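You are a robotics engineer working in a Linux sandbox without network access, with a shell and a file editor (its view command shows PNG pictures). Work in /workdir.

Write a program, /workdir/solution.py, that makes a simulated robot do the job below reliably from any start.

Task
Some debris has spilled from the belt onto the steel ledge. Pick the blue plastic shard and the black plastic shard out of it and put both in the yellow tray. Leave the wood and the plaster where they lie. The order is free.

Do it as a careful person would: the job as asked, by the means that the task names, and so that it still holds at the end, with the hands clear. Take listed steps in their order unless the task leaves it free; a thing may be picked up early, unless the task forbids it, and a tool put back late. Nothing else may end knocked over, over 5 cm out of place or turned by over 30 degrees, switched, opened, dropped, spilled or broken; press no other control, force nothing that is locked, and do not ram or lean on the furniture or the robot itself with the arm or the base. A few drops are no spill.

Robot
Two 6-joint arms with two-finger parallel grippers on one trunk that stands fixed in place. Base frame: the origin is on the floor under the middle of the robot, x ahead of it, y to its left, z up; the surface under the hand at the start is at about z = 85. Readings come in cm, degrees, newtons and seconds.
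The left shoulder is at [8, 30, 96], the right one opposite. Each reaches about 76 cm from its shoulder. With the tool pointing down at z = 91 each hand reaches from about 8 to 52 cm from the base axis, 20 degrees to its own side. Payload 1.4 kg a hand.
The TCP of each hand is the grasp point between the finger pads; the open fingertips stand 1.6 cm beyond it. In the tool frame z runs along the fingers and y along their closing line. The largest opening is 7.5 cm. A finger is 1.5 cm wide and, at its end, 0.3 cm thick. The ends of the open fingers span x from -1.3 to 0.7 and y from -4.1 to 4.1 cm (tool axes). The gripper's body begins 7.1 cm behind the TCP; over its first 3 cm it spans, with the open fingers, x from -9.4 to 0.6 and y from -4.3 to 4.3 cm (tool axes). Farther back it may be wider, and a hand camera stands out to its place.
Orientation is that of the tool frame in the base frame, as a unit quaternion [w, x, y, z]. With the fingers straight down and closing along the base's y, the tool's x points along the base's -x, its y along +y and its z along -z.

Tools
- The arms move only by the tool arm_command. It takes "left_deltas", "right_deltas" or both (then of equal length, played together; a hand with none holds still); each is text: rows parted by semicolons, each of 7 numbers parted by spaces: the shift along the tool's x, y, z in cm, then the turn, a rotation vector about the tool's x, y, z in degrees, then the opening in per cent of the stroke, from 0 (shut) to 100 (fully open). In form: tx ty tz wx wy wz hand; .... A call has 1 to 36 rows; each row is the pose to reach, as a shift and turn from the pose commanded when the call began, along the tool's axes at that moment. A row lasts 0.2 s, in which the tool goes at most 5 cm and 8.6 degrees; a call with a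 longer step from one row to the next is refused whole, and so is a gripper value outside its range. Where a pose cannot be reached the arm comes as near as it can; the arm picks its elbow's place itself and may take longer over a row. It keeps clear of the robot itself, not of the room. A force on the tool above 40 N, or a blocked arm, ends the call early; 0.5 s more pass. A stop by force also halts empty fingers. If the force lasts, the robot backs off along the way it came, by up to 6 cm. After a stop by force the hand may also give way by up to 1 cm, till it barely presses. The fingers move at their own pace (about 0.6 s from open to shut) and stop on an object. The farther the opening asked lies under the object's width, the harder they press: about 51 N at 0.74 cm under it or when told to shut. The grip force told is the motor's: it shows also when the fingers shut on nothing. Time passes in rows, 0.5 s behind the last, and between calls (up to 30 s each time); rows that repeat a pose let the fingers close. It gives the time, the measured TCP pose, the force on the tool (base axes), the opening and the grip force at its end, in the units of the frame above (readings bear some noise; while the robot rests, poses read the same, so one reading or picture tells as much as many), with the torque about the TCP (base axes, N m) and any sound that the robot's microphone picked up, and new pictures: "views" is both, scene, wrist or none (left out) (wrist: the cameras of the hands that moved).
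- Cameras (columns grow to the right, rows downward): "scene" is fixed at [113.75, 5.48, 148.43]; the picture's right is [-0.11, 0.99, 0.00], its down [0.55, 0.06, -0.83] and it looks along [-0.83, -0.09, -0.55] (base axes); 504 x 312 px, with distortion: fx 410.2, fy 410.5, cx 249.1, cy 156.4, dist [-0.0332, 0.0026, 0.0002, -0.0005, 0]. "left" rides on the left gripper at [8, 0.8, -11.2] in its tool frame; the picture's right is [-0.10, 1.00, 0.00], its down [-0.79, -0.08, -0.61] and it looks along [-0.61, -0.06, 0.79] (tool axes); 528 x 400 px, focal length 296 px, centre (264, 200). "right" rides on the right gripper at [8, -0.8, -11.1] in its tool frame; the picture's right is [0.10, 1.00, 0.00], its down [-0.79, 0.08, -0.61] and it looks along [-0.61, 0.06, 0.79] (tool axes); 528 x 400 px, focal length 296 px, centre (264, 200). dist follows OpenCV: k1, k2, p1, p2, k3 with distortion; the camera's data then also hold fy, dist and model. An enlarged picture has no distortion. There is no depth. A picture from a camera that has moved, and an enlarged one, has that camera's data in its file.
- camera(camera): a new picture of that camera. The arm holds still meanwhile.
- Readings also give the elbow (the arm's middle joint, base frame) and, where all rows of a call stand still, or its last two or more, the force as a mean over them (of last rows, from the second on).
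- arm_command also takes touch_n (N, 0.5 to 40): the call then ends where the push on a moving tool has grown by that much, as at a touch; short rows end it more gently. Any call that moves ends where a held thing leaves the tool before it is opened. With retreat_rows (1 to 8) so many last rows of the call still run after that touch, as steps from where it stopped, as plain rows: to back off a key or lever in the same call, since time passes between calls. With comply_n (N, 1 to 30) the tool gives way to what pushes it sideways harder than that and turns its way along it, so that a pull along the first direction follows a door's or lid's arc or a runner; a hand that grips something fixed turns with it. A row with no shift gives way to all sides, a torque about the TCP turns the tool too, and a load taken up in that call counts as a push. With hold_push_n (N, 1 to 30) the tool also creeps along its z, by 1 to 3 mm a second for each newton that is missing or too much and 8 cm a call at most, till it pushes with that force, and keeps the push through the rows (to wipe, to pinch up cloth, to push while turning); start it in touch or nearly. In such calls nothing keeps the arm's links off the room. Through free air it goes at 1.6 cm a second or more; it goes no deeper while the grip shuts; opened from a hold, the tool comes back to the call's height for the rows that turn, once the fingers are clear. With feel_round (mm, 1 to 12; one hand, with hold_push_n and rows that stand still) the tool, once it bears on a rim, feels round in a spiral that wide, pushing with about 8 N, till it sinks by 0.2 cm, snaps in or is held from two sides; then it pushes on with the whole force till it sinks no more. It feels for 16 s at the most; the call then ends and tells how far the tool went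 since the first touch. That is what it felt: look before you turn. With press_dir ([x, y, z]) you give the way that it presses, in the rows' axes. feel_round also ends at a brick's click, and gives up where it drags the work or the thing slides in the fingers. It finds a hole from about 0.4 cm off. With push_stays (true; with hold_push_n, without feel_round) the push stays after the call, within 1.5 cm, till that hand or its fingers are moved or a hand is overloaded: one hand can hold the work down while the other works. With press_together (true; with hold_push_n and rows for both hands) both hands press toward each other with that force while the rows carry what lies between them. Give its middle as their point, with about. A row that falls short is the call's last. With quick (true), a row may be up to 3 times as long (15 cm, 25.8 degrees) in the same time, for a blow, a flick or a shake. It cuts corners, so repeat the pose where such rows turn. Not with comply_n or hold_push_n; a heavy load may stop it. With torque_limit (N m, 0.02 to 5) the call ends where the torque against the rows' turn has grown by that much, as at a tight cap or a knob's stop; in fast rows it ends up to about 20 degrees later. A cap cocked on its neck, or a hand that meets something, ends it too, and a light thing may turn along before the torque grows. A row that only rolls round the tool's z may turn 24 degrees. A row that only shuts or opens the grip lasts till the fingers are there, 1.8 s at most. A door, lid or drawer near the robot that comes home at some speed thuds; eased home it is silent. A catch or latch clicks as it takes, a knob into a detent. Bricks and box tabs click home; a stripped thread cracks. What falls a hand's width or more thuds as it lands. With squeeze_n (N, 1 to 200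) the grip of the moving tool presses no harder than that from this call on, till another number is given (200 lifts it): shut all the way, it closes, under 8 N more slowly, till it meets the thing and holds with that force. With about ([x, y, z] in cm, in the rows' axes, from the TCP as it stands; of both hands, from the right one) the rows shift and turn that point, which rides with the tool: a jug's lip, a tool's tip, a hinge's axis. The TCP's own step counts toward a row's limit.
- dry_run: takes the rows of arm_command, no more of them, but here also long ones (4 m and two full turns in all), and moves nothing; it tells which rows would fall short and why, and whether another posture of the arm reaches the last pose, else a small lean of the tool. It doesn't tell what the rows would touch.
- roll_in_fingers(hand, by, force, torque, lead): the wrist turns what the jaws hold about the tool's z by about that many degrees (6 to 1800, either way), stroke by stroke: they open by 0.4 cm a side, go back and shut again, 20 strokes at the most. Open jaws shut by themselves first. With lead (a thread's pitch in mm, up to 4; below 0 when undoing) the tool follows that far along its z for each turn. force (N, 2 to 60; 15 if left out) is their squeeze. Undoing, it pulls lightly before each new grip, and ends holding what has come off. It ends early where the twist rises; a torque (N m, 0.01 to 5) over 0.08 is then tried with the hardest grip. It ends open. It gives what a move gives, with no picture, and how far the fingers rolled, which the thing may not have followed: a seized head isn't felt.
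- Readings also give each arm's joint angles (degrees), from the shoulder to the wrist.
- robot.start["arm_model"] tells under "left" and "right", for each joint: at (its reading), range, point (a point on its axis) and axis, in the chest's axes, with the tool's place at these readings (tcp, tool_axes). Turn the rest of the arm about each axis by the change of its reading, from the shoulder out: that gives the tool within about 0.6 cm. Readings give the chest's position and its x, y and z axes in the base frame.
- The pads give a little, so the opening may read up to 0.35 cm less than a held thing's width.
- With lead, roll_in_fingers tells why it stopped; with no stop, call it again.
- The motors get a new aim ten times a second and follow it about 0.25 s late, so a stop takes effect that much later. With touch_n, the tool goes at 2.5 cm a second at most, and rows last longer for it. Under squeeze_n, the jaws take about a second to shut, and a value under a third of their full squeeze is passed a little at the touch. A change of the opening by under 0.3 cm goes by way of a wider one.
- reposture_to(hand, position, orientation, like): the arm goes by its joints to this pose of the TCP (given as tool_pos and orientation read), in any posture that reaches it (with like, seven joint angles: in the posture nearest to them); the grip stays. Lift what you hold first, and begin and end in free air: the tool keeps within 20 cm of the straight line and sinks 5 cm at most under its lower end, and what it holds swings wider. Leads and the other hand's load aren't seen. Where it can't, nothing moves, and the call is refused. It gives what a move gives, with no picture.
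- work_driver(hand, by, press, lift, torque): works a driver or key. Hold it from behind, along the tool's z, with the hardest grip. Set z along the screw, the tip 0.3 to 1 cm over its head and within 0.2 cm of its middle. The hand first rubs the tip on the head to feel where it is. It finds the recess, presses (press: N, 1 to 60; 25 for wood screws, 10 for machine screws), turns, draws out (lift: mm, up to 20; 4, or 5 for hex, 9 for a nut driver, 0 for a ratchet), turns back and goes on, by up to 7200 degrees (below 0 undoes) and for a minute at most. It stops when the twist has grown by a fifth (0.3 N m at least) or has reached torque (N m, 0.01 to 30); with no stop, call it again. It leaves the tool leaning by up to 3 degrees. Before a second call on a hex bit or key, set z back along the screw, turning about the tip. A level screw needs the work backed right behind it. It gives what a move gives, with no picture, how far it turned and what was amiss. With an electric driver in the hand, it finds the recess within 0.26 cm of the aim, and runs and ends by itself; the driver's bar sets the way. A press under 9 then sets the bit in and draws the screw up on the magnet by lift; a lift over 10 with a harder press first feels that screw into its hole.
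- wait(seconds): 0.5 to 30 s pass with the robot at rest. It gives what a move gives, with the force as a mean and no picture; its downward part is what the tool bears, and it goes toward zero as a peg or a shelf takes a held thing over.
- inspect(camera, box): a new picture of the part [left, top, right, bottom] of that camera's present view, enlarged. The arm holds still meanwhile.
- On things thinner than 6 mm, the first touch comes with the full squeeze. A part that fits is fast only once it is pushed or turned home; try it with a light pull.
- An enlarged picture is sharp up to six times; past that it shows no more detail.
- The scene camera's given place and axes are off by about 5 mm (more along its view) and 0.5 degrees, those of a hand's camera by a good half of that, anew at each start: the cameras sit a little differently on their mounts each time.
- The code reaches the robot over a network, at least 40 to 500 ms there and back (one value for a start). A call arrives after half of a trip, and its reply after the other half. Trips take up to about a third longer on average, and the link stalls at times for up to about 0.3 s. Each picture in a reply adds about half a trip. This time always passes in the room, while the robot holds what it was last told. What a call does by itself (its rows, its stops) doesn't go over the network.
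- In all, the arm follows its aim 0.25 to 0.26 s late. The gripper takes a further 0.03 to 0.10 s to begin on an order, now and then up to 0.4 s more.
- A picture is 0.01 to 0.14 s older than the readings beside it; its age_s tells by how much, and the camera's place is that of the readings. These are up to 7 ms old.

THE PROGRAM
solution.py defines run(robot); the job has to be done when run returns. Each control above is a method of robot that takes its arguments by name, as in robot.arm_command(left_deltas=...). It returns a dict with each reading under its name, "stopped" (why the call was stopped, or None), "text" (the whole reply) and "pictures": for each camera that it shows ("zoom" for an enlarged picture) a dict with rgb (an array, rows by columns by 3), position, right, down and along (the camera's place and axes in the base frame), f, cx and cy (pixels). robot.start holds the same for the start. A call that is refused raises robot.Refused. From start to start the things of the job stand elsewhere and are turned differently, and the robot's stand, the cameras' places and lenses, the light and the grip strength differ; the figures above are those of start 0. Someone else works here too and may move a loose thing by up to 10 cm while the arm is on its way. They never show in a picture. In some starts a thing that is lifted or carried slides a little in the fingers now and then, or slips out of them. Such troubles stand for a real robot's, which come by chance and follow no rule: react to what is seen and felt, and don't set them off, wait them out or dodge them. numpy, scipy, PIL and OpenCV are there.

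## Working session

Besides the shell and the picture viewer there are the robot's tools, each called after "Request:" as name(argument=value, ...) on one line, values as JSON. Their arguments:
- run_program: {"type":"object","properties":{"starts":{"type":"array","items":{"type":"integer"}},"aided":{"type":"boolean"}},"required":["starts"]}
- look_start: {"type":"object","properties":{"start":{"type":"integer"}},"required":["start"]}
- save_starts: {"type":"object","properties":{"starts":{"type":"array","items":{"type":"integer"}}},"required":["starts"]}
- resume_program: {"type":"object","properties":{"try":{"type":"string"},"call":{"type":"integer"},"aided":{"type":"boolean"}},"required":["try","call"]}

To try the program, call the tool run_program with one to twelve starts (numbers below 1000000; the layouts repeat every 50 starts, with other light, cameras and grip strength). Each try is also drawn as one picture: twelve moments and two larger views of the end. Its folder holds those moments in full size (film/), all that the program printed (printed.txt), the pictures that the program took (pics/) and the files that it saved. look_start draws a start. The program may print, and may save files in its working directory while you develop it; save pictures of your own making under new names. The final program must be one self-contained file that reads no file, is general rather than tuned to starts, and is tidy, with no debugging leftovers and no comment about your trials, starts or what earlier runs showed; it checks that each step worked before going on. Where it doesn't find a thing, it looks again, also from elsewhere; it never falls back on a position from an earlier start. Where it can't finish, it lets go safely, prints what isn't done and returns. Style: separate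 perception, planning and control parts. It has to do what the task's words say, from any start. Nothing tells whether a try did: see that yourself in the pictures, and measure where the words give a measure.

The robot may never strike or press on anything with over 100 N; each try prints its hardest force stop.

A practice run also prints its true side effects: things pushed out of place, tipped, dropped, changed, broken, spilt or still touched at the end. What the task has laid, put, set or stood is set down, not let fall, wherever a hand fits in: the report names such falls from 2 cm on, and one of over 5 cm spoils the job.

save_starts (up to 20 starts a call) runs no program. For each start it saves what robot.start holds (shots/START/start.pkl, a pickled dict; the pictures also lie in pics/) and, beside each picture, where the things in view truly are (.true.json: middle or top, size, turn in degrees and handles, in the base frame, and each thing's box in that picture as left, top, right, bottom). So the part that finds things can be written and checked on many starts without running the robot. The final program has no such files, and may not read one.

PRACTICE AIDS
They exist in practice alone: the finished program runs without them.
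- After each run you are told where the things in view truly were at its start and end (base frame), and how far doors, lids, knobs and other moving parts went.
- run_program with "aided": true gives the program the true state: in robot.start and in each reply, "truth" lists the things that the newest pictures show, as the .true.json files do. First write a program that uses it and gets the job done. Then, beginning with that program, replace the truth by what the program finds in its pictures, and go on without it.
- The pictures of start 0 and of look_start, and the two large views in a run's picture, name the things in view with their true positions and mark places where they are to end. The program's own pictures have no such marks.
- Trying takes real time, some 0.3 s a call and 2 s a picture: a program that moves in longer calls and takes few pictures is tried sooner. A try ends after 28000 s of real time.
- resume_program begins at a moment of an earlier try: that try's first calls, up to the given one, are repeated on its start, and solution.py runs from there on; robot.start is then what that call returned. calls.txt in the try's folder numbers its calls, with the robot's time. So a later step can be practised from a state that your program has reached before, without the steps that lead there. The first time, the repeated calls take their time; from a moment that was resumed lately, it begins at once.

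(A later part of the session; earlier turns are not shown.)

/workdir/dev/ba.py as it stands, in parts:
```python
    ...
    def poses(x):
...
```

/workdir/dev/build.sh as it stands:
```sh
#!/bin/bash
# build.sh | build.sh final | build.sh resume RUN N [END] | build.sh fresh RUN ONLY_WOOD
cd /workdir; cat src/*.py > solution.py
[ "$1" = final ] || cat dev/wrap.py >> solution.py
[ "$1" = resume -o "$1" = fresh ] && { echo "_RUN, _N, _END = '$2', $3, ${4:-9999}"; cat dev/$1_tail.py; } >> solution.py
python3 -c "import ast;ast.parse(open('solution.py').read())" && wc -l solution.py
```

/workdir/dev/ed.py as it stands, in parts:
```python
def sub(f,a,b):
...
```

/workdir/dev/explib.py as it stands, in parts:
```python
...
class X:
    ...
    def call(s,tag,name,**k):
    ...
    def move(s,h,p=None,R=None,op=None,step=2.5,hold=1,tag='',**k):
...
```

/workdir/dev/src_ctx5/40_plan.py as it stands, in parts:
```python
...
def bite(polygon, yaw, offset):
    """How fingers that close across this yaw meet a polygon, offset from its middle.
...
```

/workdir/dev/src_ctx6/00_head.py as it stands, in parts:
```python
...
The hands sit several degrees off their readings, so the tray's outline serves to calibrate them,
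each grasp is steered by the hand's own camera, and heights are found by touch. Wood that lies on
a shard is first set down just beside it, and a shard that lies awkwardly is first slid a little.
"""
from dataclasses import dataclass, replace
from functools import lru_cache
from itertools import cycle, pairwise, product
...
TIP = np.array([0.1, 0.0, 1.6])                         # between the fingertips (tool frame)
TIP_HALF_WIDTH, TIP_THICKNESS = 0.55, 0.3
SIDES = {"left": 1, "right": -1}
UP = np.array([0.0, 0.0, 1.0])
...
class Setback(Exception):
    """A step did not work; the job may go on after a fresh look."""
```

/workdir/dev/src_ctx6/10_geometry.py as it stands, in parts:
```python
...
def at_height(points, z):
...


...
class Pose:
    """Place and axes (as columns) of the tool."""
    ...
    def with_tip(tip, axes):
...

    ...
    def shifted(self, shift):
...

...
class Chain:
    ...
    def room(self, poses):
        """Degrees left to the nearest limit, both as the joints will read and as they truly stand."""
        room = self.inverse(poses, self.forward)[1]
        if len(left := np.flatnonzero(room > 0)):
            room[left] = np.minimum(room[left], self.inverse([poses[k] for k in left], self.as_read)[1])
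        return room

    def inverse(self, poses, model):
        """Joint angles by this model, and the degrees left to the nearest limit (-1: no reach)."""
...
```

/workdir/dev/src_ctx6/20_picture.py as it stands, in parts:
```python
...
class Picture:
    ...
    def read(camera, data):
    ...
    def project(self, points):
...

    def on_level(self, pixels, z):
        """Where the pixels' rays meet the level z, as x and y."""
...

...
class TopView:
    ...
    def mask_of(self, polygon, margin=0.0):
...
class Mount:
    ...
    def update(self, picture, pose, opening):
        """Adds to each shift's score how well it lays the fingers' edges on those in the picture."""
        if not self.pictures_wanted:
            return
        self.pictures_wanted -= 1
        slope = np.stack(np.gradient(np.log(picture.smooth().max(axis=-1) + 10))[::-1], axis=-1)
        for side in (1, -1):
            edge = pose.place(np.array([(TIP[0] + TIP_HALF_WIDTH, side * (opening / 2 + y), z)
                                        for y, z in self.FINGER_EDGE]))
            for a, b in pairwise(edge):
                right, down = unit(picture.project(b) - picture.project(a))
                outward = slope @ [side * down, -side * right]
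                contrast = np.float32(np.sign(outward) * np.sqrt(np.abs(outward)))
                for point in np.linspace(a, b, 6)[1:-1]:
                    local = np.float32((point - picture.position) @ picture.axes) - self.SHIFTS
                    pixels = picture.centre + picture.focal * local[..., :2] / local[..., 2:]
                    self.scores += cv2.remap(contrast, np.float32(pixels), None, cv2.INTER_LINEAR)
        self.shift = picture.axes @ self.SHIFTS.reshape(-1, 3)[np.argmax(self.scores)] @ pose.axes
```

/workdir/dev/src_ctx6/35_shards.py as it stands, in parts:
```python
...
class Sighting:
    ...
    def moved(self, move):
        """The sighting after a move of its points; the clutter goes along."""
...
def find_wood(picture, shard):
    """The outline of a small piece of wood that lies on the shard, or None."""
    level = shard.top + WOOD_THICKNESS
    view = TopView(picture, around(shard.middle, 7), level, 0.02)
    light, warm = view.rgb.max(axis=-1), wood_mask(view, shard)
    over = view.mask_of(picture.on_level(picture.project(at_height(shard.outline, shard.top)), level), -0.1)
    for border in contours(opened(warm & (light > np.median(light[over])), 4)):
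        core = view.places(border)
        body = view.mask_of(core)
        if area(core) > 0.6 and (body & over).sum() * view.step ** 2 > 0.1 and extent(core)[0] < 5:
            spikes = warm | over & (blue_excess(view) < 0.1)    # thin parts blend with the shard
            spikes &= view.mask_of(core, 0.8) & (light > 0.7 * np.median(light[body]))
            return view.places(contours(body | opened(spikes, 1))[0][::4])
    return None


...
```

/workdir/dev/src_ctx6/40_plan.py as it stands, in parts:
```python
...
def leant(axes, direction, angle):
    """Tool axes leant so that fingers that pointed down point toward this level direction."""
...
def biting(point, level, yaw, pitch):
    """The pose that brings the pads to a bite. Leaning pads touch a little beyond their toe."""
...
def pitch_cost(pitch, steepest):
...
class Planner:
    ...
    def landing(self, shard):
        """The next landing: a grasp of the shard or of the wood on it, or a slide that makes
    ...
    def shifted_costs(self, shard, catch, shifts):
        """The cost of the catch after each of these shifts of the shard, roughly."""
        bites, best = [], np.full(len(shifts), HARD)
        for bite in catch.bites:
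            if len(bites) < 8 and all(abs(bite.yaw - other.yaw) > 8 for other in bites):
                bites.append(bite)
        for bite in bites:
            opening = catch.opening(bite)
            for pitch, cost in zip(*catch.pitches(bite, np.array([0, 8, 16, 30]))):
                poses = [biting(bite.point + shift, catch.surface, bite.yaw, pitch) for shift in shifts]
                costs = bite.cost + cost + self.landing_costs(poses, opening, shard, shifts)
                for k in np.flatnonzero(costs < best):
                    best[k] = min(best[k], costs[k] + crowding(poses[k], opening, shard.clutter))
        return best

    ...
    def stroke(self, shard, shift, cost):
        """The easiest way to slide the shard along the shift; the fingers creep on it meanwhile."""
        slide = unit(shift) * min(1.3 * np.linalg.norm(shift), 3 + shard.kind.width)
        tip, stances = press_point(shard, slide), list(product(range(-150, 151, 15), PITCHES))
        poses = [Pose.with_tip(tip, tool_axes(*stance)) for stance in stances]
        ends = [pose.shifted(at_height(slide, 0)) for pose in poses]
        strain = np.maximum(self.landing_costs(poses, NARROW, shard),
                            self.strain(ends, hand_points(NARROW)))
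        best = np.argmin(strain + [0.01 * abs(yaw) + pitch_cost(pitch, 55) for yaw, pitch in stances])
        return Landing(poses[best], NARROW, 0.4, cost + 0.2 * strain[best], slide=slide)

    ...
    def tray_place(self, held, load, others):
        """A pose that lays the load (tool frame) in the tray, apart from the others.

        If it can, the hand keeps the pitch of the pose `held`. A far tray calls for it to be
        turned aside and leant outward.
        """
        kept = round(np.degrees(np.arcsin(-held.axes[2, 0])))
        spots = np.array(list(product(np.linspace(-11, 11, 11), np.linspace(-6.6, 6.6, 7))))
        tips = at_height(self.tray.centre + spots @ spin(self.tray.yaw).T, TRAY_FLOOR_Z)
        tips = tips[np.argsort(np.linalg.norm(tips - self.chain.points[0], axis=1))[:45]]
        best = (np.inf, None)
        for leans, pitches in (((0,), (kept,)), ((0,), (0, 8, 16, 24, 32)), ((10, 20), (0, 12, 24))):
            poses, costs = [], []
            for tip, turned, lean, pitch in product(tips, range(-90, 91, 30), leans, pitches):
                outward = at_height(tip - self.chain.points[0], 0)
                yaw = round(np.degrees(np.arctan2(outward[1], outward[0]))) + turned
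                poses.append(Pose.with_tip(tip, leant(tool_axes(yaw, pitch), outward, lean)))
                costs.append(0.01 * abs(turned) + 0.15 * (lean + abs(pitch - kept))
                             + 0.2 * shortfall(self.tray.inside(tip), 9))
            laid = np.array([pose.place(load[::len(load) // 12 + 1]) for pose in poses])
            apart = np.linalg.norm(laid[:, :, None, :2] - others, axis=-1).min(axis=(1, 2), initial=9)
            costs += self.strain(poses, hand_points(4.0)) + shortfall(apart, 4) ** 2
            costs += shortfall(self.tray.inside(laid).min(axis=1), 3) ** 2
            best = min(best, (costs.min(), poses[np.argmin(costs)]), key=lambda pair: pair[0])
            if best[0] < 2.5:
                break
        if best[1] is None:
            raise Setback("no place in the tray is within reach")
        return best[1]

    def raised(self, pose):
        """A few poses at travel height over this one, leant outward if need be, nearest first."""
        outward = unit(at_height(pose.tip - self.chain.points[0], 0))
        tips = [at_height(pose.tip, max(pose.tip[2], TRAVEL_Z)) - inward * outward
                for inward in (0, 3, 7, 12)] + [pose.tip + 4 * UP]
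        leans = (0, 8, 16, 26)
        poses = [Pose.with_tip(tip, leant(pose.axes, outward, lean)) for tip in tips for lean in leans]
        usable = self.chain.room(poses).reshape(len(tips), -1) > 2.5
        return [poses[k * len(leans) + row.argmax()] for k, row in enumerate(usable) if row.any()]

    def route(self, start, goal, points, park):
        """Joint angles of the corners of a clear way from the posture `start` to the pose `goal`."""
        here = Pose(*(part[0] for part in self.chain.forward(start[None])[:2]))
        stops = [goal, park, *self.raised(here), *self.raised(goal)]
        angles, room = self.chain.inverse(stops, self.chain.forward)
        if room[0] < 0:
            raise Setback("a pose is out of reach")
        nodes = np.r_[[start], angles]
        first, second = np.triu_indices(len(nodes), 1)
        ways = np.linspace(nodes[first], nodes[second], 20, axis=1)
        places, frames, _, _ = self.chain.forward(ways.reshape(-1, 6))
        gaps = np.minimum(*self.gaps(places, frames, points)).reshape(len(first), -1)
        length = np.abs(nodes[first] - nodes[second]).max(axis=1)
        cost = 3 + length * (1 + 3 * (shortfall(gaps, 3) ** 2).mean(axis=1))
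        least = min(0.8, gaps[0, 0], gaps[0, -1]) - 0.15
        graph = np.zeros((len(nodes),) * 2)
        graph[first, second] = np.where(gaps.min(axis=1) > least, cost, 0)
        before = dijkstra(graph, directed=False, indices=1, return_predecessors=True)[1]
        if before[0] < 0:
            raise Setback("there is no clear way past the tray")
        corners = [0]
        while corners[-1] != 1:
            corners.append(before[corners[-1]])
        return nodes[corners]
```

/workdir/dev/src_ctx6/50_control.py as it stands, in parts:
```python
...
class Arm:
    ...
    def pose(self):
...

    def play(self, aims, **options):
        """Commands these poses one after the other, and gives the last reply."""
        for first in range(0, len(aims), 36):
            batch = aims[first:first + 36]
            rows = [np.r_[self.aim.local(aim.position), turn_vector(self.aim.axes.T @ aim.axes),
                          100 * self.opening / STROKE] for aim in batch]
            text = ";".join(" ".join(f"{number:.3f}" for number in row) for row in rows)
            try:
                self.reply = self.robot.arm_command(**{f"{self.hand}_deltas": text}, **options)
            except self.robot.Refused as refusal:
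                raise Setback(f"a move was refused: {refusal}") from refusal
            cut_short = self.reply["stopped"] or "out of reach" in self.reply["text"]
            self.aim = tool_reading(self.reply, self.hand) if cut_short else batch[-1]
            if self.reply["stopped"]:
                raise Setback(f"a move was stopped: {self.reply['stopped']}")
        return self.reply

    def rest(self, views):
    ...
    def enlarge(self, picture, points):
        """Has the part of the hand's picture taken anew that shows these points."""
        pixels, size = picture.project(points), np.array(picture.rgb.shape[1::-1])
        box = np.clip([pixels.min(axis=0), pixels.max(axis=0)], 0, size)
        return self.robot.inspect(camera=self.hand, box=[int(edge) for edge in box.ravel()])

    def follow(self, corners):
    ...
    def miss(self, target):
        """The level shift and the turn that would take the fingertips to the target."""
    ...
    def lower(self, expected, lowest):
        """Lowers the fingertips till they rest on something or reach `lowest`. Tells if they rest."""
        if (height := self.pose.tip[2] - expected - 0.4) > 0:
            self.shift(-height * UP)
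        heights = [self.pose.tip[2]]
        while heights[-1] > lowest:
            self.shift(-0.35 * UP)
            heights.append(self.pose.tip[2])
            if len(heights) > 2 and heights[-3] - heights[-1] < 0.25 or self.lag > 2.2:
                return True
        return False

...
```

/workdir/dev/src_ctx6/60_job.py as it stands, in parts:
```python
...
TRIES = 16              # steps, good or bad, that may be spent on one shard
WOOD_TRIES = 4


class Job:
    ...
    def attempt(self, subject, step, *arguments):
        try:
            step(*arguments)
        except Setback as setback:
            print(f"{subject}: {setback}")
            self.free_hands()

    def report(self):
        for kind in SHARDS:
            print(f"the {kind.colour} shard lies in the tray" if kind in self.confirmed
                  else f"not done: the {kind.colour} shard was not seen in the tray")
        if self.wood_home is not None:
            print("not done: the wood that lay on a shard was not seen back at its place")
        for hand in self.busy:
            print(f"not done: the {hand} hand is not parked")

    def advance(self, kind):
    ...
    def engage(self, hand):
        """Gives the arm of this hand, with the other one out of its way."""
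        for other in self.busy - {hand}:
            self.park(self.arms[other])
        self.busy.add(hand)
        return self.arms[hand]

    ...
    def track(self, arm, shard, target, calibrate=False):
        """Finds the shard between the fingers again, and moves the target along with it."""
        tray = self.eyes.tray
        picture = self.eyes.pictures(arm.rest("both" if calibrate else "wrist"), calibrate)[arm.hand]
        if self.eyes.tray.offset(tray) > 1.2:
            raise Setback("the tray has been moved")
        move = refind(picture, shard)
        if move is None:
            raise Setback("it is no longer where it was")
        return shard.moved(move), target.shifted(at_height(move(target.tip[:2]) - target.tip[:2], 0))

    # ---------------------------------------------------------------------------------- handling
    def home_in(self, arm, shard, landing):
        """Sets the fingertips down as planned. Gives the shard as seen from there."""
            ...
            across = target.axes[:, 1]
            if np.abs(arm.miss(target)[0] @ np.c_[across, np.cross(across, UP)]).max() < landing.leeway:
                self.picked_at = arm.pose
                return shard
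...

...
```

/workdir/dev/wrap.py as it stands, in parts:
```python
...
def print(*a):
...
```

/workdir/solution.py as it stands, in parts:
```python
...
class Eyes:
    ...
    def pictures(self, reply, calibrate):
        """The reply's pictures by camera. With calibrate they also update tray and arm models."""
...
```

```bash
cd /workdir; cat > /tmp/e.py <<'E'
exec(open('/workdir/dev/ed.py').read())
sub('00_head.py','''each grasp is steered by the hand's own camera, and heights are found by touch. Wood that lies on
a shard is first set down just beside it, and a shard that lies awkwardly is first slid a little.
''','''each grasp is steered by the hand's own camera, and heights are found by touch. Wood that lies on
a shard is first set down just beside it, and a shard that lies awkwardly is first slid a little.
Every step begins with a fresh look. At the end both shards are looked for in the tray, and the
wood is put back if it has strayed.
''')
sub('00_head.py','TIP_HALF_WIDTH, TIP_THICKNESS = 0.55, 0.3','TIP_HALF_WIDTH = 0.55')
sub('10_geometry.py','''        """Degrees left to the nearest limit, both as the joints will read and as they truly stand."""
        room = self.inverse(poses, self.forward)[1]
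        if len(left := np.flatnonzero(room > 0)):
            room[left] = np.minimum(room[left], self.inverse([poses[k] for k in left], self.as_read)[1])
''','''        """Degrees left to the nearest limit, both for the true poses and for these as aims."""
        room = self.inverse(poses, self.forward)[1]
        if len(left := np.flatnonzero(room > 0)):
            as_aims = self.inverse([poses[k] for k in left], self.as_read)[1]
            room[left] = np.minimum(room[left], as_aims)
''')
sub('20_picture.py','''"""Adds to each shift's score how well it lays the fingers' edges on those in the picture."""''','''"""Scores each shift by how well it lays the fingers' edges on those in the picture."""''')
sub('35_shards.py','''    over = view.mask_of(picture.on_level(picture.project(at_height(shard.outline, shard.top)), level), -0.1)
''','''    face = picture.project(at_height(shard.outline, shard.top))
    over = view.mask_of(picture.on_level(face, level), -0.1)
''')
sub('40_plan.py','''                poses = [biting(bite.point + shift, catch.surface, bite.yaw, pitch) for shift in shifts]
''','''                poses = [biting(bite.point + shift, catch.surface, bite.yaw, pitch)
                         for shift in shifts]
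''')
sub('40_plan.py','''        best = np.argmin(strain + [0.01 * abs(yaw) + pitch_cost(pitch, 55) for yaw, pitch in stances])
''','''        awkward = [0.01 * abs(yaw) + pitch_cost(pitch, 55) for yaw, pitch in stances]
        best = np.argmin(strain + awkward)
''')
sub('40_plan.py','''        for leans, pitches in (((0,), (kept,)), ((0,), (0, 8, 16, 24, 32)), ((10, 20), (0, 12, 24))):
''','''        for leans, pitches in ([0], [kept]), ([0], [0, 8, 16, 24, 32]), ([10, 20], [0, 12, 24]):
''')
sub('40_plan.py','''            apart = np.linalg.norm(laid[:, :, None, :2] - others, axis=-1).min(axis=(1, 2), initial=9)
''','''            apart = np.linalg.norm(laid[:, :, None, :2] - others, axis=-1).min((1, 2), initial=9)
''')
sub('40_plan.py','''        poses = [Pose.with_tip(tip, leant(pose.axes, outward, lean)) for tip in tips for lean in leans]
''','''        poses = [Pose.with_tip(tip, leant(pose.axes, outward, lean))
                 for tip, lean in product(tips, leans)]
''')
sub('40_plan.py','''"""Joint angles of the corners of a clear way from the posture `start` to the pose `goal`."""''','''"""Joint angles at the corners of a clear way from the posture `start` to a pose."""''')
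sub('50_control.py','''"""Lowers the fingertips till they rest on something or reach `lowest`. Tells if they rest."""''','''"""Lowers the fingertips till they rest on something or reach `lowest`; tells which."""''')
sub('50_control.py','''    def play(self, aims, **options):''','''    def call(self, control, **arguments):
        try:
            return control(**arguments)
        except self.robot.Refused as refusal:
            raise Setback(f"a call was refused: {refusal}") from refusal

    def play(self, aims, **options):''')
sub('50_control.py','''            try:
                self.reply = self.robot.arm_command(**{f"{self.hand}_deltas": text}, **options)
            except self.robot.Refused as refusal:
                raise Setback(f"a move was refused: {refusal}") from refusal
''','''            self.reply = self.call(self.robot.arm_command, **{f"{self.hand}_deltas": text},
                                   **options)
''')
sub('50_control.py','''        box = np.clip([pixels.min(axis=0), pixels.max(axis=0)], 0, size)
        return self.robot.inspect(camera=self.hand, box=[int(edge) for edge in box.ravel()])
''','''        box = np.clip([pixels.min(axis=0), pixels.max(axis=0)], 0, size).astype(int)
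        return self.call(self.robot.inspect, camera=self.hand, box=box.ravel().tolist())
''')
sub('60_job.py','''WOOD_TRIES = 4
''','''WOOD_TRIES = 4
FAULTS = (Setback, ValueError, LookupError, cv2.error)  # the last three: a picture made no sense
''')
sub('60_job.py','''        except Setback as setback:
            print(f"{subject}: {setback}")
''','''        except FAULTS as fault:
            print(f"{subject}: {fault}")
''')
sub('60_job.py','''        for hand in self.busy:
            print(f"not done: the {hand} hand is not parked")
''','''        for hand, arm in self.arms.items():
            if hand in self.busy or arm.load is not None:
                print(f"not done: the {hand} hand is not clear of the work")
''')
sub('60_job.py','''        """Gives the arm of this hand, with the other one out of its way."""
''','''        """Gives the arm of this hand, with the other one out of its way."""
        if any(arm.load is not None for arm in self.arms.values()):
            raise Setback("a hand still holds something")
''')
sub('60_job.py','''        picture = self.eyes.pictures(arm.rest("both" if calibrate else "wrist"), calibrate)[arm.hand]
''','''        reply = arm.rest("both" if calibrate else "wrist")
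        picture = self.eyes.pictures(reply, calibrate)[arm.hand]
''')
sub('60_job.py','''        return shard.moved(move), target.shifted(at_height(move(target.tip[:2]) - target.tip[:2], 0))
''','''        shift = move(target.tip[:2]) - target.tip[:2]
        return shard.moved(move), target.shifted(at_height(shift, 0))
''')
sub('60_job.py','''            if np.abs(arm.miss(target)[0] @ np.c_[across, np.cross(across, UP)]).max() < landing.leeway:
''','''            miss = arm.miss(target)[0] @ np.c_[across, np.cross(across, UP)]
            if np.abs(miss).max() < landing.leeway:
''')
E
python3 /tmp/e.py; grep -n '.\{101,\}' src/*.py; dev/build.sh final; grep -n "TIP_THICKNESS" -r src; grep -n -i "trial\|start \|run " solution.py | head -20
```

```text
1829 solution.py
388:    """A picture laid out on a level, as if seen from above; columns run along x."""
```

Request:
run_program(starts=[20,21,22,23,24,25,26,27,28,29], aided=false)

```text
start 20: the program ran to its end; ended at 259 s after 104 calls; force stops 0; side effects: none; picture: runs/026_start20/film.png
truly, at the start (base frame, cm): plastic shard middle [58.0, 26.6, 85.1], turned -165.0 degrees; plastic tray middle [44.3, 3.5, 88.7], turned 85.0 degrees; plastic shard middle [55.3, -21.6, 85.4], turned -79.0 degrees; chipboard chip middle [40.0, -25.8, 85.4], turned -90.0 degrees; pine stick middle [39.0, 41.0, 85.4], turned -50.0 degrees; plywood chip middle [54.0, -28.9, 85.6], turned -90.0 degrees; pine splinter middle [55.9, 26.5, 85.5], turned -172.0 degrees; small plasterboard piece middle [54.0, 44.0, 85.4], turned -90.0 degrees; pine splinter middle [70.7, 27.8, 85.3], turned -48.0 degrees; pine splinter middle [71.2, 33.8, 85.2], turned -66.0 degrees; pine splinter middle [70.8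, 20.0, 85.3], turned -34.0 degrees; chipboard chip middle [69.8, -48.8, 86.8], turned -130.0 degrees; weathered offcut middle [73.9, -16.8, 85.7], turned -136.0 degrees; pine splinter middle [69.9, 50.7, 85.2], turned -90.0 degrees; pine splinter middle [75.4, 38.0, 85.2], turned -38.0 degrees; weathered offcut middle [76.5, -44.5, 85.7], turned -154.0 degrees
truly, at the end (base frame, cm): plastic shard middle [47.4, 9.9, 85.5], turned 161.0 degrees; plastic tray middle [44.3, 3.4, 88.7], turned 85.0 degrees; plastic shard middle [36.8, -5.3, 85.8], turned 43.0 degrees; pine stick middle [39.0, 41.0, 85.4], turned -50.0 degrees; chipboard chip middle [40.0, -25.8, 85.4], turned -90.0 degrees; small plasterboard piece middle [54.0, 44.0, 85.4], turned -90.0 degrees; plywood chip middle [54.0, -28.9, 85.6], turned -90.0 degrees; pine splinter middle [53.9, 28.4, 85.2], turned 174.0 degrees; chipboard chip middle [69.8, -48.8, 86.8], turned -130.0 degrees; emergency stop middle [40.0, 81.5, 94.1], slid to 0.0 (shut 0.0, open 0.8); pine splinter middle [69.9, 50.7, 85.2], turned -90.0 degrees; weathered splinter middle [70.7, -52.1, 89.2], turned -127.0 degrees; pine splinter middle [71.2, 33.8, 85.2], turned -66.0 degrees; pine splinter middle [70.7, 27.8, 85.3], turned -48.0 degrees
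truly, parts that move: emergency stop slides from 0 (shut) to 8 (open) mm: 0 at the start, 0 to 0 on the way, 0 at the end
the black shard lies in the tray
the blue shard lies in the tray

start 21: the program ran to its end; ended at 399 s after 140 calls; force stops 0; side effects: none; picture: runs/026_start21/film.png
truly, at the start (base frame, cm): plastic shard middle [60.0, 34.0, 85.1], turned 64.0 degrees; plastic tray middle [50.0, 8.0, 88.7], turned 83.0 degrees; plastic shard middle [43.2, -14.2, 85.4], turned 136.0 degrees; chipboard chip middle [45.0, -20.8, 85.4], turned -90.0 degrees; plywood chip middle [59.0, -23.9, 85.6], turned -90.0 degrees; pine stick middle [44.0, 46.0, 85.4], turned -50.0 degrees; small plasterboard piece middle [59.0, 49.0, 85.4], turned -90.0 degrees; weathered splinter middle [77.0, -29.3, 86.5], turned -117.0 degrees; chipboard chip middle [74.8, -43.8, 86.8], turned -130.0 degrees; chipboard piece middle [79.7, -28.3, 85.6], turned -66.0 degrees; pine splinter middle [80.8, -30.5, 86.5], turned -127.0 degrees; weathered offcut middle [81.5, -39.5, 85.7], turned -154.0 degrees; weathered offcut middle [78.9, -11.8, 85.7], turned -136.0 degrees; pine block middle [81.7, -40.3, 88.6], turned -114.0 degrees
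truly, at the end (base frame, cm): plastic shard middle [47.5, 14.6, 85.5], turned -17.0 degrees; plastic tray middle [50.0, 8.0, 88.7], turned 83.0 degrees; plastic shard middle [44.6, -1.8, 85.8], turned -110.0 degrees; pine stick middle [44.0, 46.0, 85.4], turned -50.0 degrees; chipboard chip middle [45.0, -20.8, 85.4], turned -90.0 degrees; small plasterboard piece middle [59.0, 49.0, 85.4], turned -90.0 degrees; pine splinter middle [61.5, 36.7, 85.2], turned 55.0 degrees; plywood chip middle [59.0, -23.9, 85.6], turned -90.0 degrees
the black shard lies in the tray
the blue shard lies in the tray

start 22: the program ran to its end; ended at 476 s after 185 calls; force stops 0; side effects: none; picture: runs/026_start22/film.png
truly, at the start (base frame, cm): plastic shard middle [42.4, 35.4, 85.1], turned 1.0 degrees; plastic tray middle [49.8, 13.6, 88.7], turned -4.0 degrees; plastic shard middle [52.4, -23.1, 85.4], turned -127.0 degrees; pine stick middle [44.0, 46.0, 85.4], turned -50.0 degrees; pine splinter middle [44.4, 35.1, 85.5], turned -6.0 degrees; chipboard chip middle [45.0, -20.8, 85.4], turned -90.0 degrees; plywood chip middle [59.0, -23.9, 85.6], turned -90.0 degrees; small plasterboard piece middle [59.0, 49.0, 85.4], turned -90.0 degrees; pine splinter middle [76.2, 38.8, 85.2], turned -66.0 degrees; pine splinter middle [75.7, 32.8, 85.3], turned -48.0 degrees; pine splinter middle [74.9, 55.7, 85.2], turned -90.0 degrees; pine splinter middle [75.8, 25.0, 85.3], turned -34.0 degrees; pine splinter middle [80.4, 43.0, 85.2], turned -38.0 degrees; weathered offcut middle [78.9, -11.8, 85.7], turned -136.0 degrees
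truly, at the end (base frame, cm): plastic shard middle [43.8, 16.1, 85.5], turned -15.0 degrees; plastic tray middle [49.8, 13.6, 88.7], turned -4.0 degrees; plastic shard middle [40.1, 8.4, 85.8], turned -100.0 degrees; pine stick middle [44.0, 46.0, 85.4], turned -50.0 degrees; pine splinter middle [46.2, 33.5, 85.2], turned -9.0 degrees; chipboard chip middle [45.0, -20.8, 85.4], turned -90.0 degrees; small plasterboard piece middle [59.0, 49.0, 85.4], turned -90.0 degrees; plywood chip middle [59.0, -23.9, 85.6], turned -90.0 degrees
the black shard lies in the tray
the blue shard lies in the tray

start 23: the program ran to its end; ended at 315 s after 116 calls; force stops 0; side effects: none; picture: runs/026_start23/film.png
truly, at the start (base frame, cm): plastic shard middle [49.8, 29.5, 85.1], turned -74.0 degrees; plastic tray middle [52.9, 5.9, 88.7], turned 93.0 degrees; plastic shard middle [59.4, -28.2, 85.4], turned -59.0 degrees; chipboard chip middle [50.0, -25.8, 85.4], turned -90.0 degrees; pine stick middle [49.0, 41.0, 85.4], turned -50.0 degrees; plywood chip middle [64.0, -28.9, 85.6], turned -90.0 degrees; pine splinter middle [50.0, 27.4, 85.5], turned -81.0 degrees; small plasterboard piece middle [64.0, 44.0, 85.4], turned -90.0 degrees; weathered splinter middle [82.0, -34.3, 86.5], turned -117.0 degrees; chipboard chip middle [79.8, -48.8, 86.8], turned -130.0 degrees
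truly, at the end (base frame, cm): plastic shard middle [47.8, 14.5, 85.5], turned 164.0 degrees; plastic tray middle [52.9, 5.8, 88.7], turned 93.0 degrees; plastic shard middle [49.1, -3.4, 85.8], turned 5.0 degrees; pine stick middle [49.0, 41.0, 85.4], turned -50.0 degrees; pine splinter middle [47.4, 26.3, 85.2], turned -90.0 degrees; chipboard chip middle [50.0, -25.8, 85.4], turned -90.0 degrees; small plasterboard piece middle [64.0, 44.0, 85.4], turned -90.0 degrees; plywood chip middle [64.0, -28.9, 85.6], turned -90.0 degrees
truly, parts that move: emergency stop slides from 0 (shut) to 8 (open) mm: 0 at the start, 0 to 0 on the way, 0 at the end
black shard: it is not to be seen
the black shard lies in the tray
the blue shard lies in the tray

start 24: the program ran to its end; ended at 308 s after 115 calls; force stops 0; side effects: none; picture: runs/026_start24/film.png
truly, at the start (base frame, cm): plastic shard middle [53.4, 24.4, 85.1], turned -38.0 degrees; plastic tray middle [45.8, -1.0, 88.7], turned -89.0 degrees; plastic shard middle [51.3, -25.7, 85.4], turned -163.0 degrees; chipboard chip middle [45.0, -30.8, 85.4], turned -90.0 degrees; pine stick middle [44.0, 36.0, 85.4], turned -50.0 degrees; pine splinter middle [54.7, 22.9, 85.5], turned -45.0 degrees; plywood chip middle [59.0, -33.9, 85.6], turned -90.0 degrees; small plasterboard piece middle [59.0, 39.0, 85.4], turned -90.0 degrees; weathered splinter middle [77.0, -39.3, 86.5], turned -117.0 degrees; weathered offcut middle [78.9, -21.8, 85.7], turned -136.0 degrees; plaster lump middle [79.6, -29.9, 85.4], turned -155.0 degrees; plaster lump middle [79.1, -21.0, 86.9], turned -62.0 degrees; pine splinter middle [80.8, -25.2, 86.7], turned -158.0 degrees; chipboard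 piece middle [79.7, -38.3, 85.6], turned -66.0 degrees; chipboard chip middle [74.8, -53.8, 86.8], turned -130.0 degrees; pine splinter middle [80.8, -40.5, 86.5], turned -127.0 degrees
truly, at the end (base frame, cm): plastic shard middle [42.6, 6.7, 85.5], turned -30.0 degrees; plastic tray middle [45.9, -0.9, 88.7], turned -89.0 degrees; plastic shard middle [44.2, -7.3, 85.8], turned -145.0 degrees; pine stick middle [44.0, 36.0, 85.4], turned -50.0 degrees; chipboard chip middle [45.0, -30.8, 85.4], turned -90.0 degrees; small plasterboard piece middle [59.0, 39.0, 85.4], turned -90.0 degrees; plywood chip middle [59.0, -33.9, 85.6], turned -90.0 degrees; pine splinter middle [54.7, 22.8, 85.2], turned -50.0 degrees
the black shard lies in the tray
the blue shard lies in the tray

start 25: the program ran to its end; ended at 496 s after 201 calls; force stops 0; side effects: none; picture: runs/026_start25/film.png
truly, at the start (base frame, cm): plastic shard middle [67.4, 29.9, 85.1], turned -14.0 degrees; plastic tray middle [64.6, 3.8, 88.7], turned 1.0 degrees; plastic shard middle [65.8, -19.3, 85.4], turned -31.0 degrees; chipboard chip middle [60.0, -25.8, 85.4], turned -90.0 degrees; pine stick middle [59.0, 41.0, 85.4], turned -50.0 degrees; plywood chip middle [74.0, -28.9, 85.6], turned -90.0 degrees; small plasterboard piece middle [74.0, 44.0, 85.4], turned -90.0 degrees
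truly, at the end (base frame, cm): plastic shard middle [54.9, 8.5, 85.5], turned 9.0 degrees; plastic tray middle [64.6, 3.8, 88.7], turned 1.0 degrees; plastic shard middle [56.0, -0.8, 85.8], turned 4.0 degrees; pine stick middle [59.0, 41.0, 85.4], turned -50.0 degrees; chipboard chip middle [60.0, -25.8, 85.4], turned -90.0 degrees; pine splinter middle [66.9, 29.1, 85.2], turned -18.0 degrees; small plasterboard piece middle [74.0, 44.0, 85.4], turned -90.0 degrees
the black shard lies in the tray
the blue shard lies in the tray

start 26: the program ran to its end; ended at 289 s after 127 calls; force stops 0; side effects: none; picture: runs/026_start26/film.png
truly, at the start (base frame, cm): plastic shard middle [56.6, 28.0, 85.1], turned -69.0 degrees; plastic tray middle [49.8, -1.4, 88.7], turned 95.0 degrees; plastic shard middle [50.9, -36.7, 85.4], turned 147.0 degrees; chipboard chip middle [45.0, -30.8, 85.4], turned -90.0 degrees; pine stick middle [44.0, 36.0, 85.4], turned -50.0 degrees; plywood chip middle [59.0, -33.9, 85.6], turned -90.0 degrees; small plasterboard piece middle [59.0, 39.0, 85.4], turned -90.0 degrees; pine splinter middle [57.0, 25.9, 85.5], turned -76.0 degrees; weathered splinter middle [77.0, -39.3, 86.5], turned -117.0 degrees; weathered offcut middle [78.9, -21.8, 85.7], turned -136.0 degrees; plaster lump middle [79.6, -29.9, 85.4], turned -155.0 degrees; pine splinter middle [74.9, 45.7, 85.2], turned -90.0 degrees; pine splinter middle [80.8, -25.2, 86.7], turned -158.0 degrees; chipboard piece middle [79.7, -38.3, 85.6], turned -66.0 degrees; chipboard chip middle [74.8, -53.8, 86.8], turned -130.0 degrees; pine splinter middle [80.8, -40.5, 86.5], turned -127.0 degrees
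truly, at the end (base frame, cm): plastic shard middle [44.9, 7.5, 85.5], turned 97.0 degrees; plastic tray middle [49.8, -1.4, 88.7], turned 95.0 degrees; plastic shard middle [46.5, -10.3, 85.8], turned -151.0 degrees; pine stick middle [44.0, 36.0, 85.4], turned -50.0 degrees; chipboard chip middle [45.0, -30.8, 85.4], turned -90.0 degrees; small plasterboard piece middle [59.0, 39.0, 85.4], turned -90.0 degrees; plywood chip middle [59.0, -33.9, 85.6], turned -90.0 degrees; pine splinter middle [55.1, 24.8, 85.2], turned -75.0 degrees; emergency stop middle [45.0, 76.5, 94.1], slid to 0.0 (shut 0.0, open 0.8)
truly, parts that move: emergency stop slides from 0 (shut) to 8 (open) mm: 0 at the start, 0 to 0 on the way, 0 at the end
the black shard lies in the tray
the blue shard lies in the tray

start 27: the program ran to its end; ended at 254 s after 105 calls; force stops 0; side effects: none; picture: runs/026_start27/film.png
truly, at the start (base frame, cm): plastic shard middle [52.9, 28.5, 85.1], turned 124.0 degrees; plastic tray middle [48.1, 3.2, 88.7], turned 89.0 degrees; plastic shard middle [46.8, -37.2, 85.4], turned 129.0 degrees; chipboard chip middle [40.0, -30.8, 85.4], turned -90.0 degrees; plywood chip middle [54.0, -33.9, 85.6], turned -90.0 degrees; pine stick middle [39.0, 36.0, 85.4], turned -50.0 degrees; small plasterboard piece middle [54.0, 39.0, 85.4], turned -90.0 degrees; emergency stop middle [40.0, 76.5, 94.1], slid to 0.0 (shut 0.0, open 0.8); pine splinter middle [52.1, 30.4, 85.5], turned 116.0 degrees; weathered offcut middle [73.9, -21.8, 85.7], turned -136.0 degrees; pine splinter middle [69.9, 45.7, 85.2], turned -90.0 degrees; chipboard chip middle [69.8, -53.8, 86.8], turned -130.0 degrees; pine splinter middle [72.6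, -50.5, 86.8], turned -103.0 degrees; steel angle bracket middle [66.0, 78.0, 87.2], turned -70.0 degrees; weathered offcut middle [76.5, -49.5, 85.7], turned -154.0 degrees; plaster lump middle [76.2, 48.9, 85.6], turned -39.0 degrees
truly, at the end (base frame, cm): plastic shard middle [43.9, 11.7, 85.5], turned -78.0 degrees; plastic tray middle [48.1, 3.2, 88.7], turned 89.0 degrees; plastic shard middle [41.6, -5.7, 85.8], turned -141.0 degrees; pine stick middle [39.0, 36.0, 85.4], turned -50.0 degrees; chipboard chip middle [40.0, -30.8, 85.4], turned -90.0 degrees; pine splinter middle [48.7, 31.6, 85.2], turned 116.0 degrees; small plasterboard piece middle [54.0, 39.0, 85.4], turned -90.0 degrees; plywood chip middle [54.0, -33.9, 85.6], turned -90.0 degrees; emergency stop middle [40.0, 76.5, 94.1], slid to 0.0 (shut 0.0, open 0.8); pine splinter middle [69.9, 45.7, 85.2], turned -90.0 degrees; chipboard chip middle [69.8, -53.8, 86.8], turned -130.0 degrees; weathered splinter middle [72.0, -39.3, 86.5], turned -117.0 degrees; weathered splinter middle [70.7, -57.1, 89.2], turned -127.0 degrees; pine splinter middle [72.6, -50.5, 86.8], turned -103.0 degrees; pine splinter middle [71.2, 28.8, 85.2], turned -66.0 degrees
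truly, parts that move: emergency stop slides from 0 (shut) to 8 (open) mm: 0 at the start, 0 to 0 on the way, 0 at the end
the black shard lies in the tray
the blue shard lies in the tray

start 28: the program ran to its end; ended at 417 s after 188 calls; force stops 0; side effects: none; picture: runs/026_start28/film.png
truly, at the start (base frame, cm): plastic shard middle [64.2, 35.8, 85.1], turned -82.0 degrees; plastic tray middle [47.7, 15.4, 88.7], turned -86.0 degrees; plastic shard middle [57.6, -9.2, 85.4], turned -164.0 degrees; chipboard chip middle [45.0, -20.8, 85.4], turned -90.0 degrees; pine stick middle [44.0, 46.0, 85.4], turned -50.0 degrees; plywood chip middle [59.0, -23.9, 85.6], turned -90.0 degrees; small plasterboard piece middle [59.0, 49.0, 85.4], turned -90.0 degrees; pine splinter middle [75.7, 32.8, 85.3], turned -48.0 degrees; pine splinter middle [75.8, 25.0, 85.3], turned -34.0 degrees; pine splinter middle [76.2, 38.8, 85.2], turned -66.0 degrees; pine splinter middle [80.4, 43.0, 85.2], turned -38.0 degrees; plaster lump middle [77.4, 9.2, 85.6], turned -47.0 degrees; weathered offcut middle [78.9, -11.8, 85.7], turned -136.0 degrees; pine splinter middle [74.9, 55.7, 85.2], turned -90.0 degrees; plaster lump middle [79.1, -11.0, 86.9], turned -62.0 degrees
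truly, at the end (base frame, cm): plastic shard middle [45.3, 23.6, 85.5], turned 171.0 degrees; plastic tray middle [47.7, 17.0, 88.7], turned -87.0 degrees; plastic shard middle [44.1, 8.4, 85.8], turned -161.0 degrees; pine stick middle [44.0, 46.0, 85.4], turned -50.0 degrees; chipboard chip middle [45.0, -20.8, 85.4], turned -90.0 degrees; small plasterboard piece middle [59.0, 49.0, 85.4], turned -90.0 degrees; pine splinter middle [62.1, 36.6, 85.2], turned -99.0 degrees; plywood chip middle [59.0, -23.9, 85.6], turned -90.0 degrees; chipboard chip middle [74.8, -43.8, 86.8], turned -130.0 degrees
the black shard lies in the tray
the blue shard lies in the tray

start 29: the program ran to its end; ended at 286 s after 127 calls; force stops 0; side effects: none; picture: runs/026_start29/film.png
truly, at the start (base frame, cm): plastic shard middle [51.2, 29.6, 85.1], turned 118.0 degrees; plastic tray middle [47.0, 5.0, 88.7], turned -90.0 degrees; chipboard chip middle [40.0, -25.8, 85.4], turned -90.0 degrees; plywood chip middle [54.0, -28.9, 85.6], turned -90.0 degrees; pine stick middle [39.0, 41.0, 85.4], turned -50.0 degrees; small plasterboard piece middle [54.0, 44.0, 85.4], turned -90.0 degrees; pine splinter middle [50.5, 31.6, 85.5], turned 111.0 degrees; weathered splinter middle [72.0, -34.3, 86.5], turned -117.0 degrees; chipboard chip middle [69.8, -48.8, 86.8], turned -130.0 degrees; chipboard piece middle [74.7, -33.3, 85.6], turned -66.0 degrees; weathered offcut middle [73.9, -16.8, 85.7], turned -136.0 degrees; weathered offcut middle [76.5, -44.5, 85.7], turned -154.0 degrees; pine block middle [76.7, -45.3, 88.6], turned -114.0 degrees; pine splinter middle [69.9, 50.7, 85.2], turned -90.0 degrees; plaster lump middle [75.1, -10.0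, 86.9], turned -149.0 degrees; pine stick middle [82.0, -34.5, 88.5], turned -132.0 degrees
truly, at the end (base frame, cm): plastic shard middle [42.8, 13.6, 85.5], turned -20.0 degrees; plastic tray middle [47.0, 5.1, 88.7], turned -90.0 degrees; plastic shard middle [45.4, -1.1, 85.8], turned -141.0 degrees; pine stick middle [39.0, 41.0, 85.4], turned -50.0 degrees; pine splinter middle [47.9, 32.1, 85.2], turned 115.0 degrees; chipboard chip middle [40.0, -25.8, 85.4], turned -90.0 degrees; small plasterboard piece middle [54.0, 44.0, 85.4], turned -90.0 degrees; plywood chip middle [54.0, -28.9, 85.6], turned -90.0 degrees; pine splinter middle [69.9, 50.7, 85.2], turned -90.0 degrees; weathered splinter middle [70.7, -52.1, 89.2], turned -127.0 degrees; pine splinter middle [71.2, 33.8, 85.2], turned -66.0 degrees; pine splinter middle [70.7, 27.8, 85.3], turned -48.0 degrees; weathered splinter middle [72.0, -34.3, 86.5], turned -117.0 degrees; pine splinter middle [75.4, 38.0, 85.2], turned -38.0 degrees
the black shard lies in the tray
the blue shard lies in the tray
```

View /workdir/runs/026_start28/film.png

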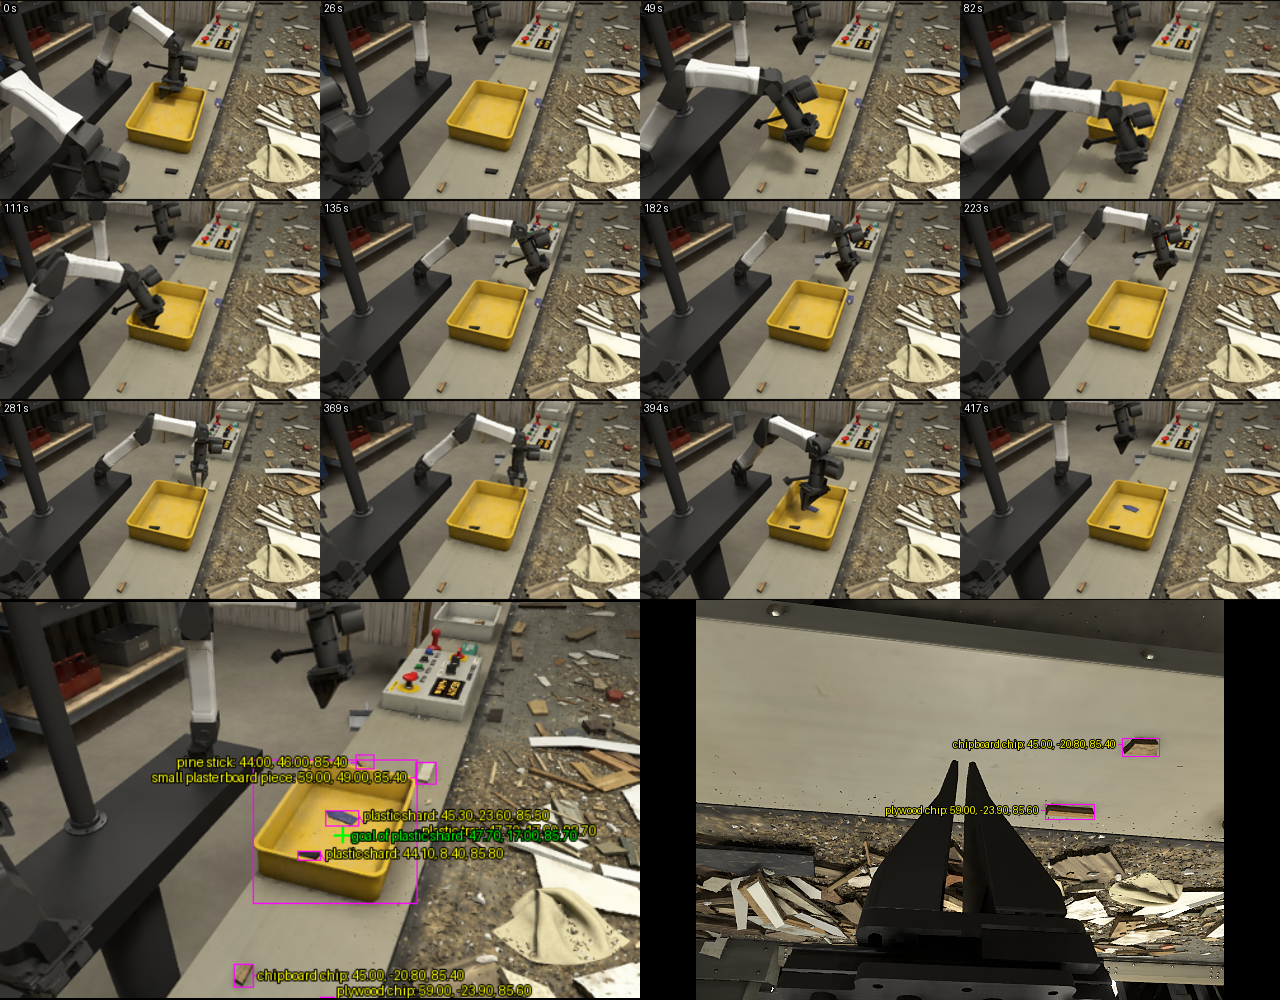

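```bash
cd /workdir; ls runs/026_start28 runs/026_start28/film; head -c 1500 runs/026_start28/calls.txt; ls runs/026_start28/pics | wc -l; cp solution.py dev/solution_v026.py
```

```text
runs/026_start28:
calls.txt
film
film.png
pics
printed.txt
solution.py

runs/026_start28/film:
00_0s.png
01_26s.png
02_49s.png
03_82s.png
04_111s.png
05_135s.png
06_182s.png
07_223s.png
08_281s.png
09_369s.png
10_394s.png
11_417s.png
1 4.6 s arm_command
2 8.9 s arm_command
3 9.7 s arm_command
4 13.2 s arm_command
5 14.0 s arm_command
6 17.7 s arm_command
7 18.4 s arm_command
8 23.0 s arm_command
9 25.0 s arm_command
10 25.8 s arm_command
11 29.5 s arm_command
12 30.2 s arm_command
13 33.4 s arm_command
14 34.1 s arm_command
15 47.8 s arm_command
16 48.6 s arm_command
17 49.6 s inspect
18 56.0 s arm_command
19 56.8 s arm_command
20 60.5 s arm_command
21 61.2 s arm_command
22 63.4 s arm_command
23 66.0 s arm_command
24 69.0 s arm_command
25 70.8 s arm_command
26 71.7 s arm_command
27 72.7 s arm_command
28 73.7 s arm_command
29 74.6 s arm_command
30 75.6 s arm_command
31 76.6 s arm_command
32 77.3 s arm_command
33 81.5 s arm_command
34 82.9 s arm_command
35 83.9 s arm_command
36 84.8 s arm_command
37 85.8 s arm_command
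38 86.8 s arm_command
39 87.7 s arm_command
40 88.5 s arm_command
41 89.9 s arm_command
42 92.5 s arm_command
43 93.6 s arm_command
44 94.8 s arm_command
45 96.0 s arm_command
46 98.1 s arm_command
47 104.6 s arm_command
48 105.3 s arm_command
49 108.5 s arm_command
50 110.1 s arm_command
51 111.1 s arm_command
52 112.0 s arm_command
53 113.0 s arm_command
54 114.4 s arm_command
55 116.2 s arm_command
56 121.0 s arm_command
57 121.7 s arm_command
58 122.7 s inspect
59 129.9 s arm_command
60 134.5 s arm_command
61 135.3 s arm_command
62 136.3 s inspect
63 149.1 s arm_command
64 149.8 s arm_command
65 153.3 s arm_command
66 154.1 s arm_command
67 157.0 s arm_command
68 158.2 s arm_command
69 159154
```

```bash
cd /workdir; dev/build.sh
```

```text
1879 solution.py
```

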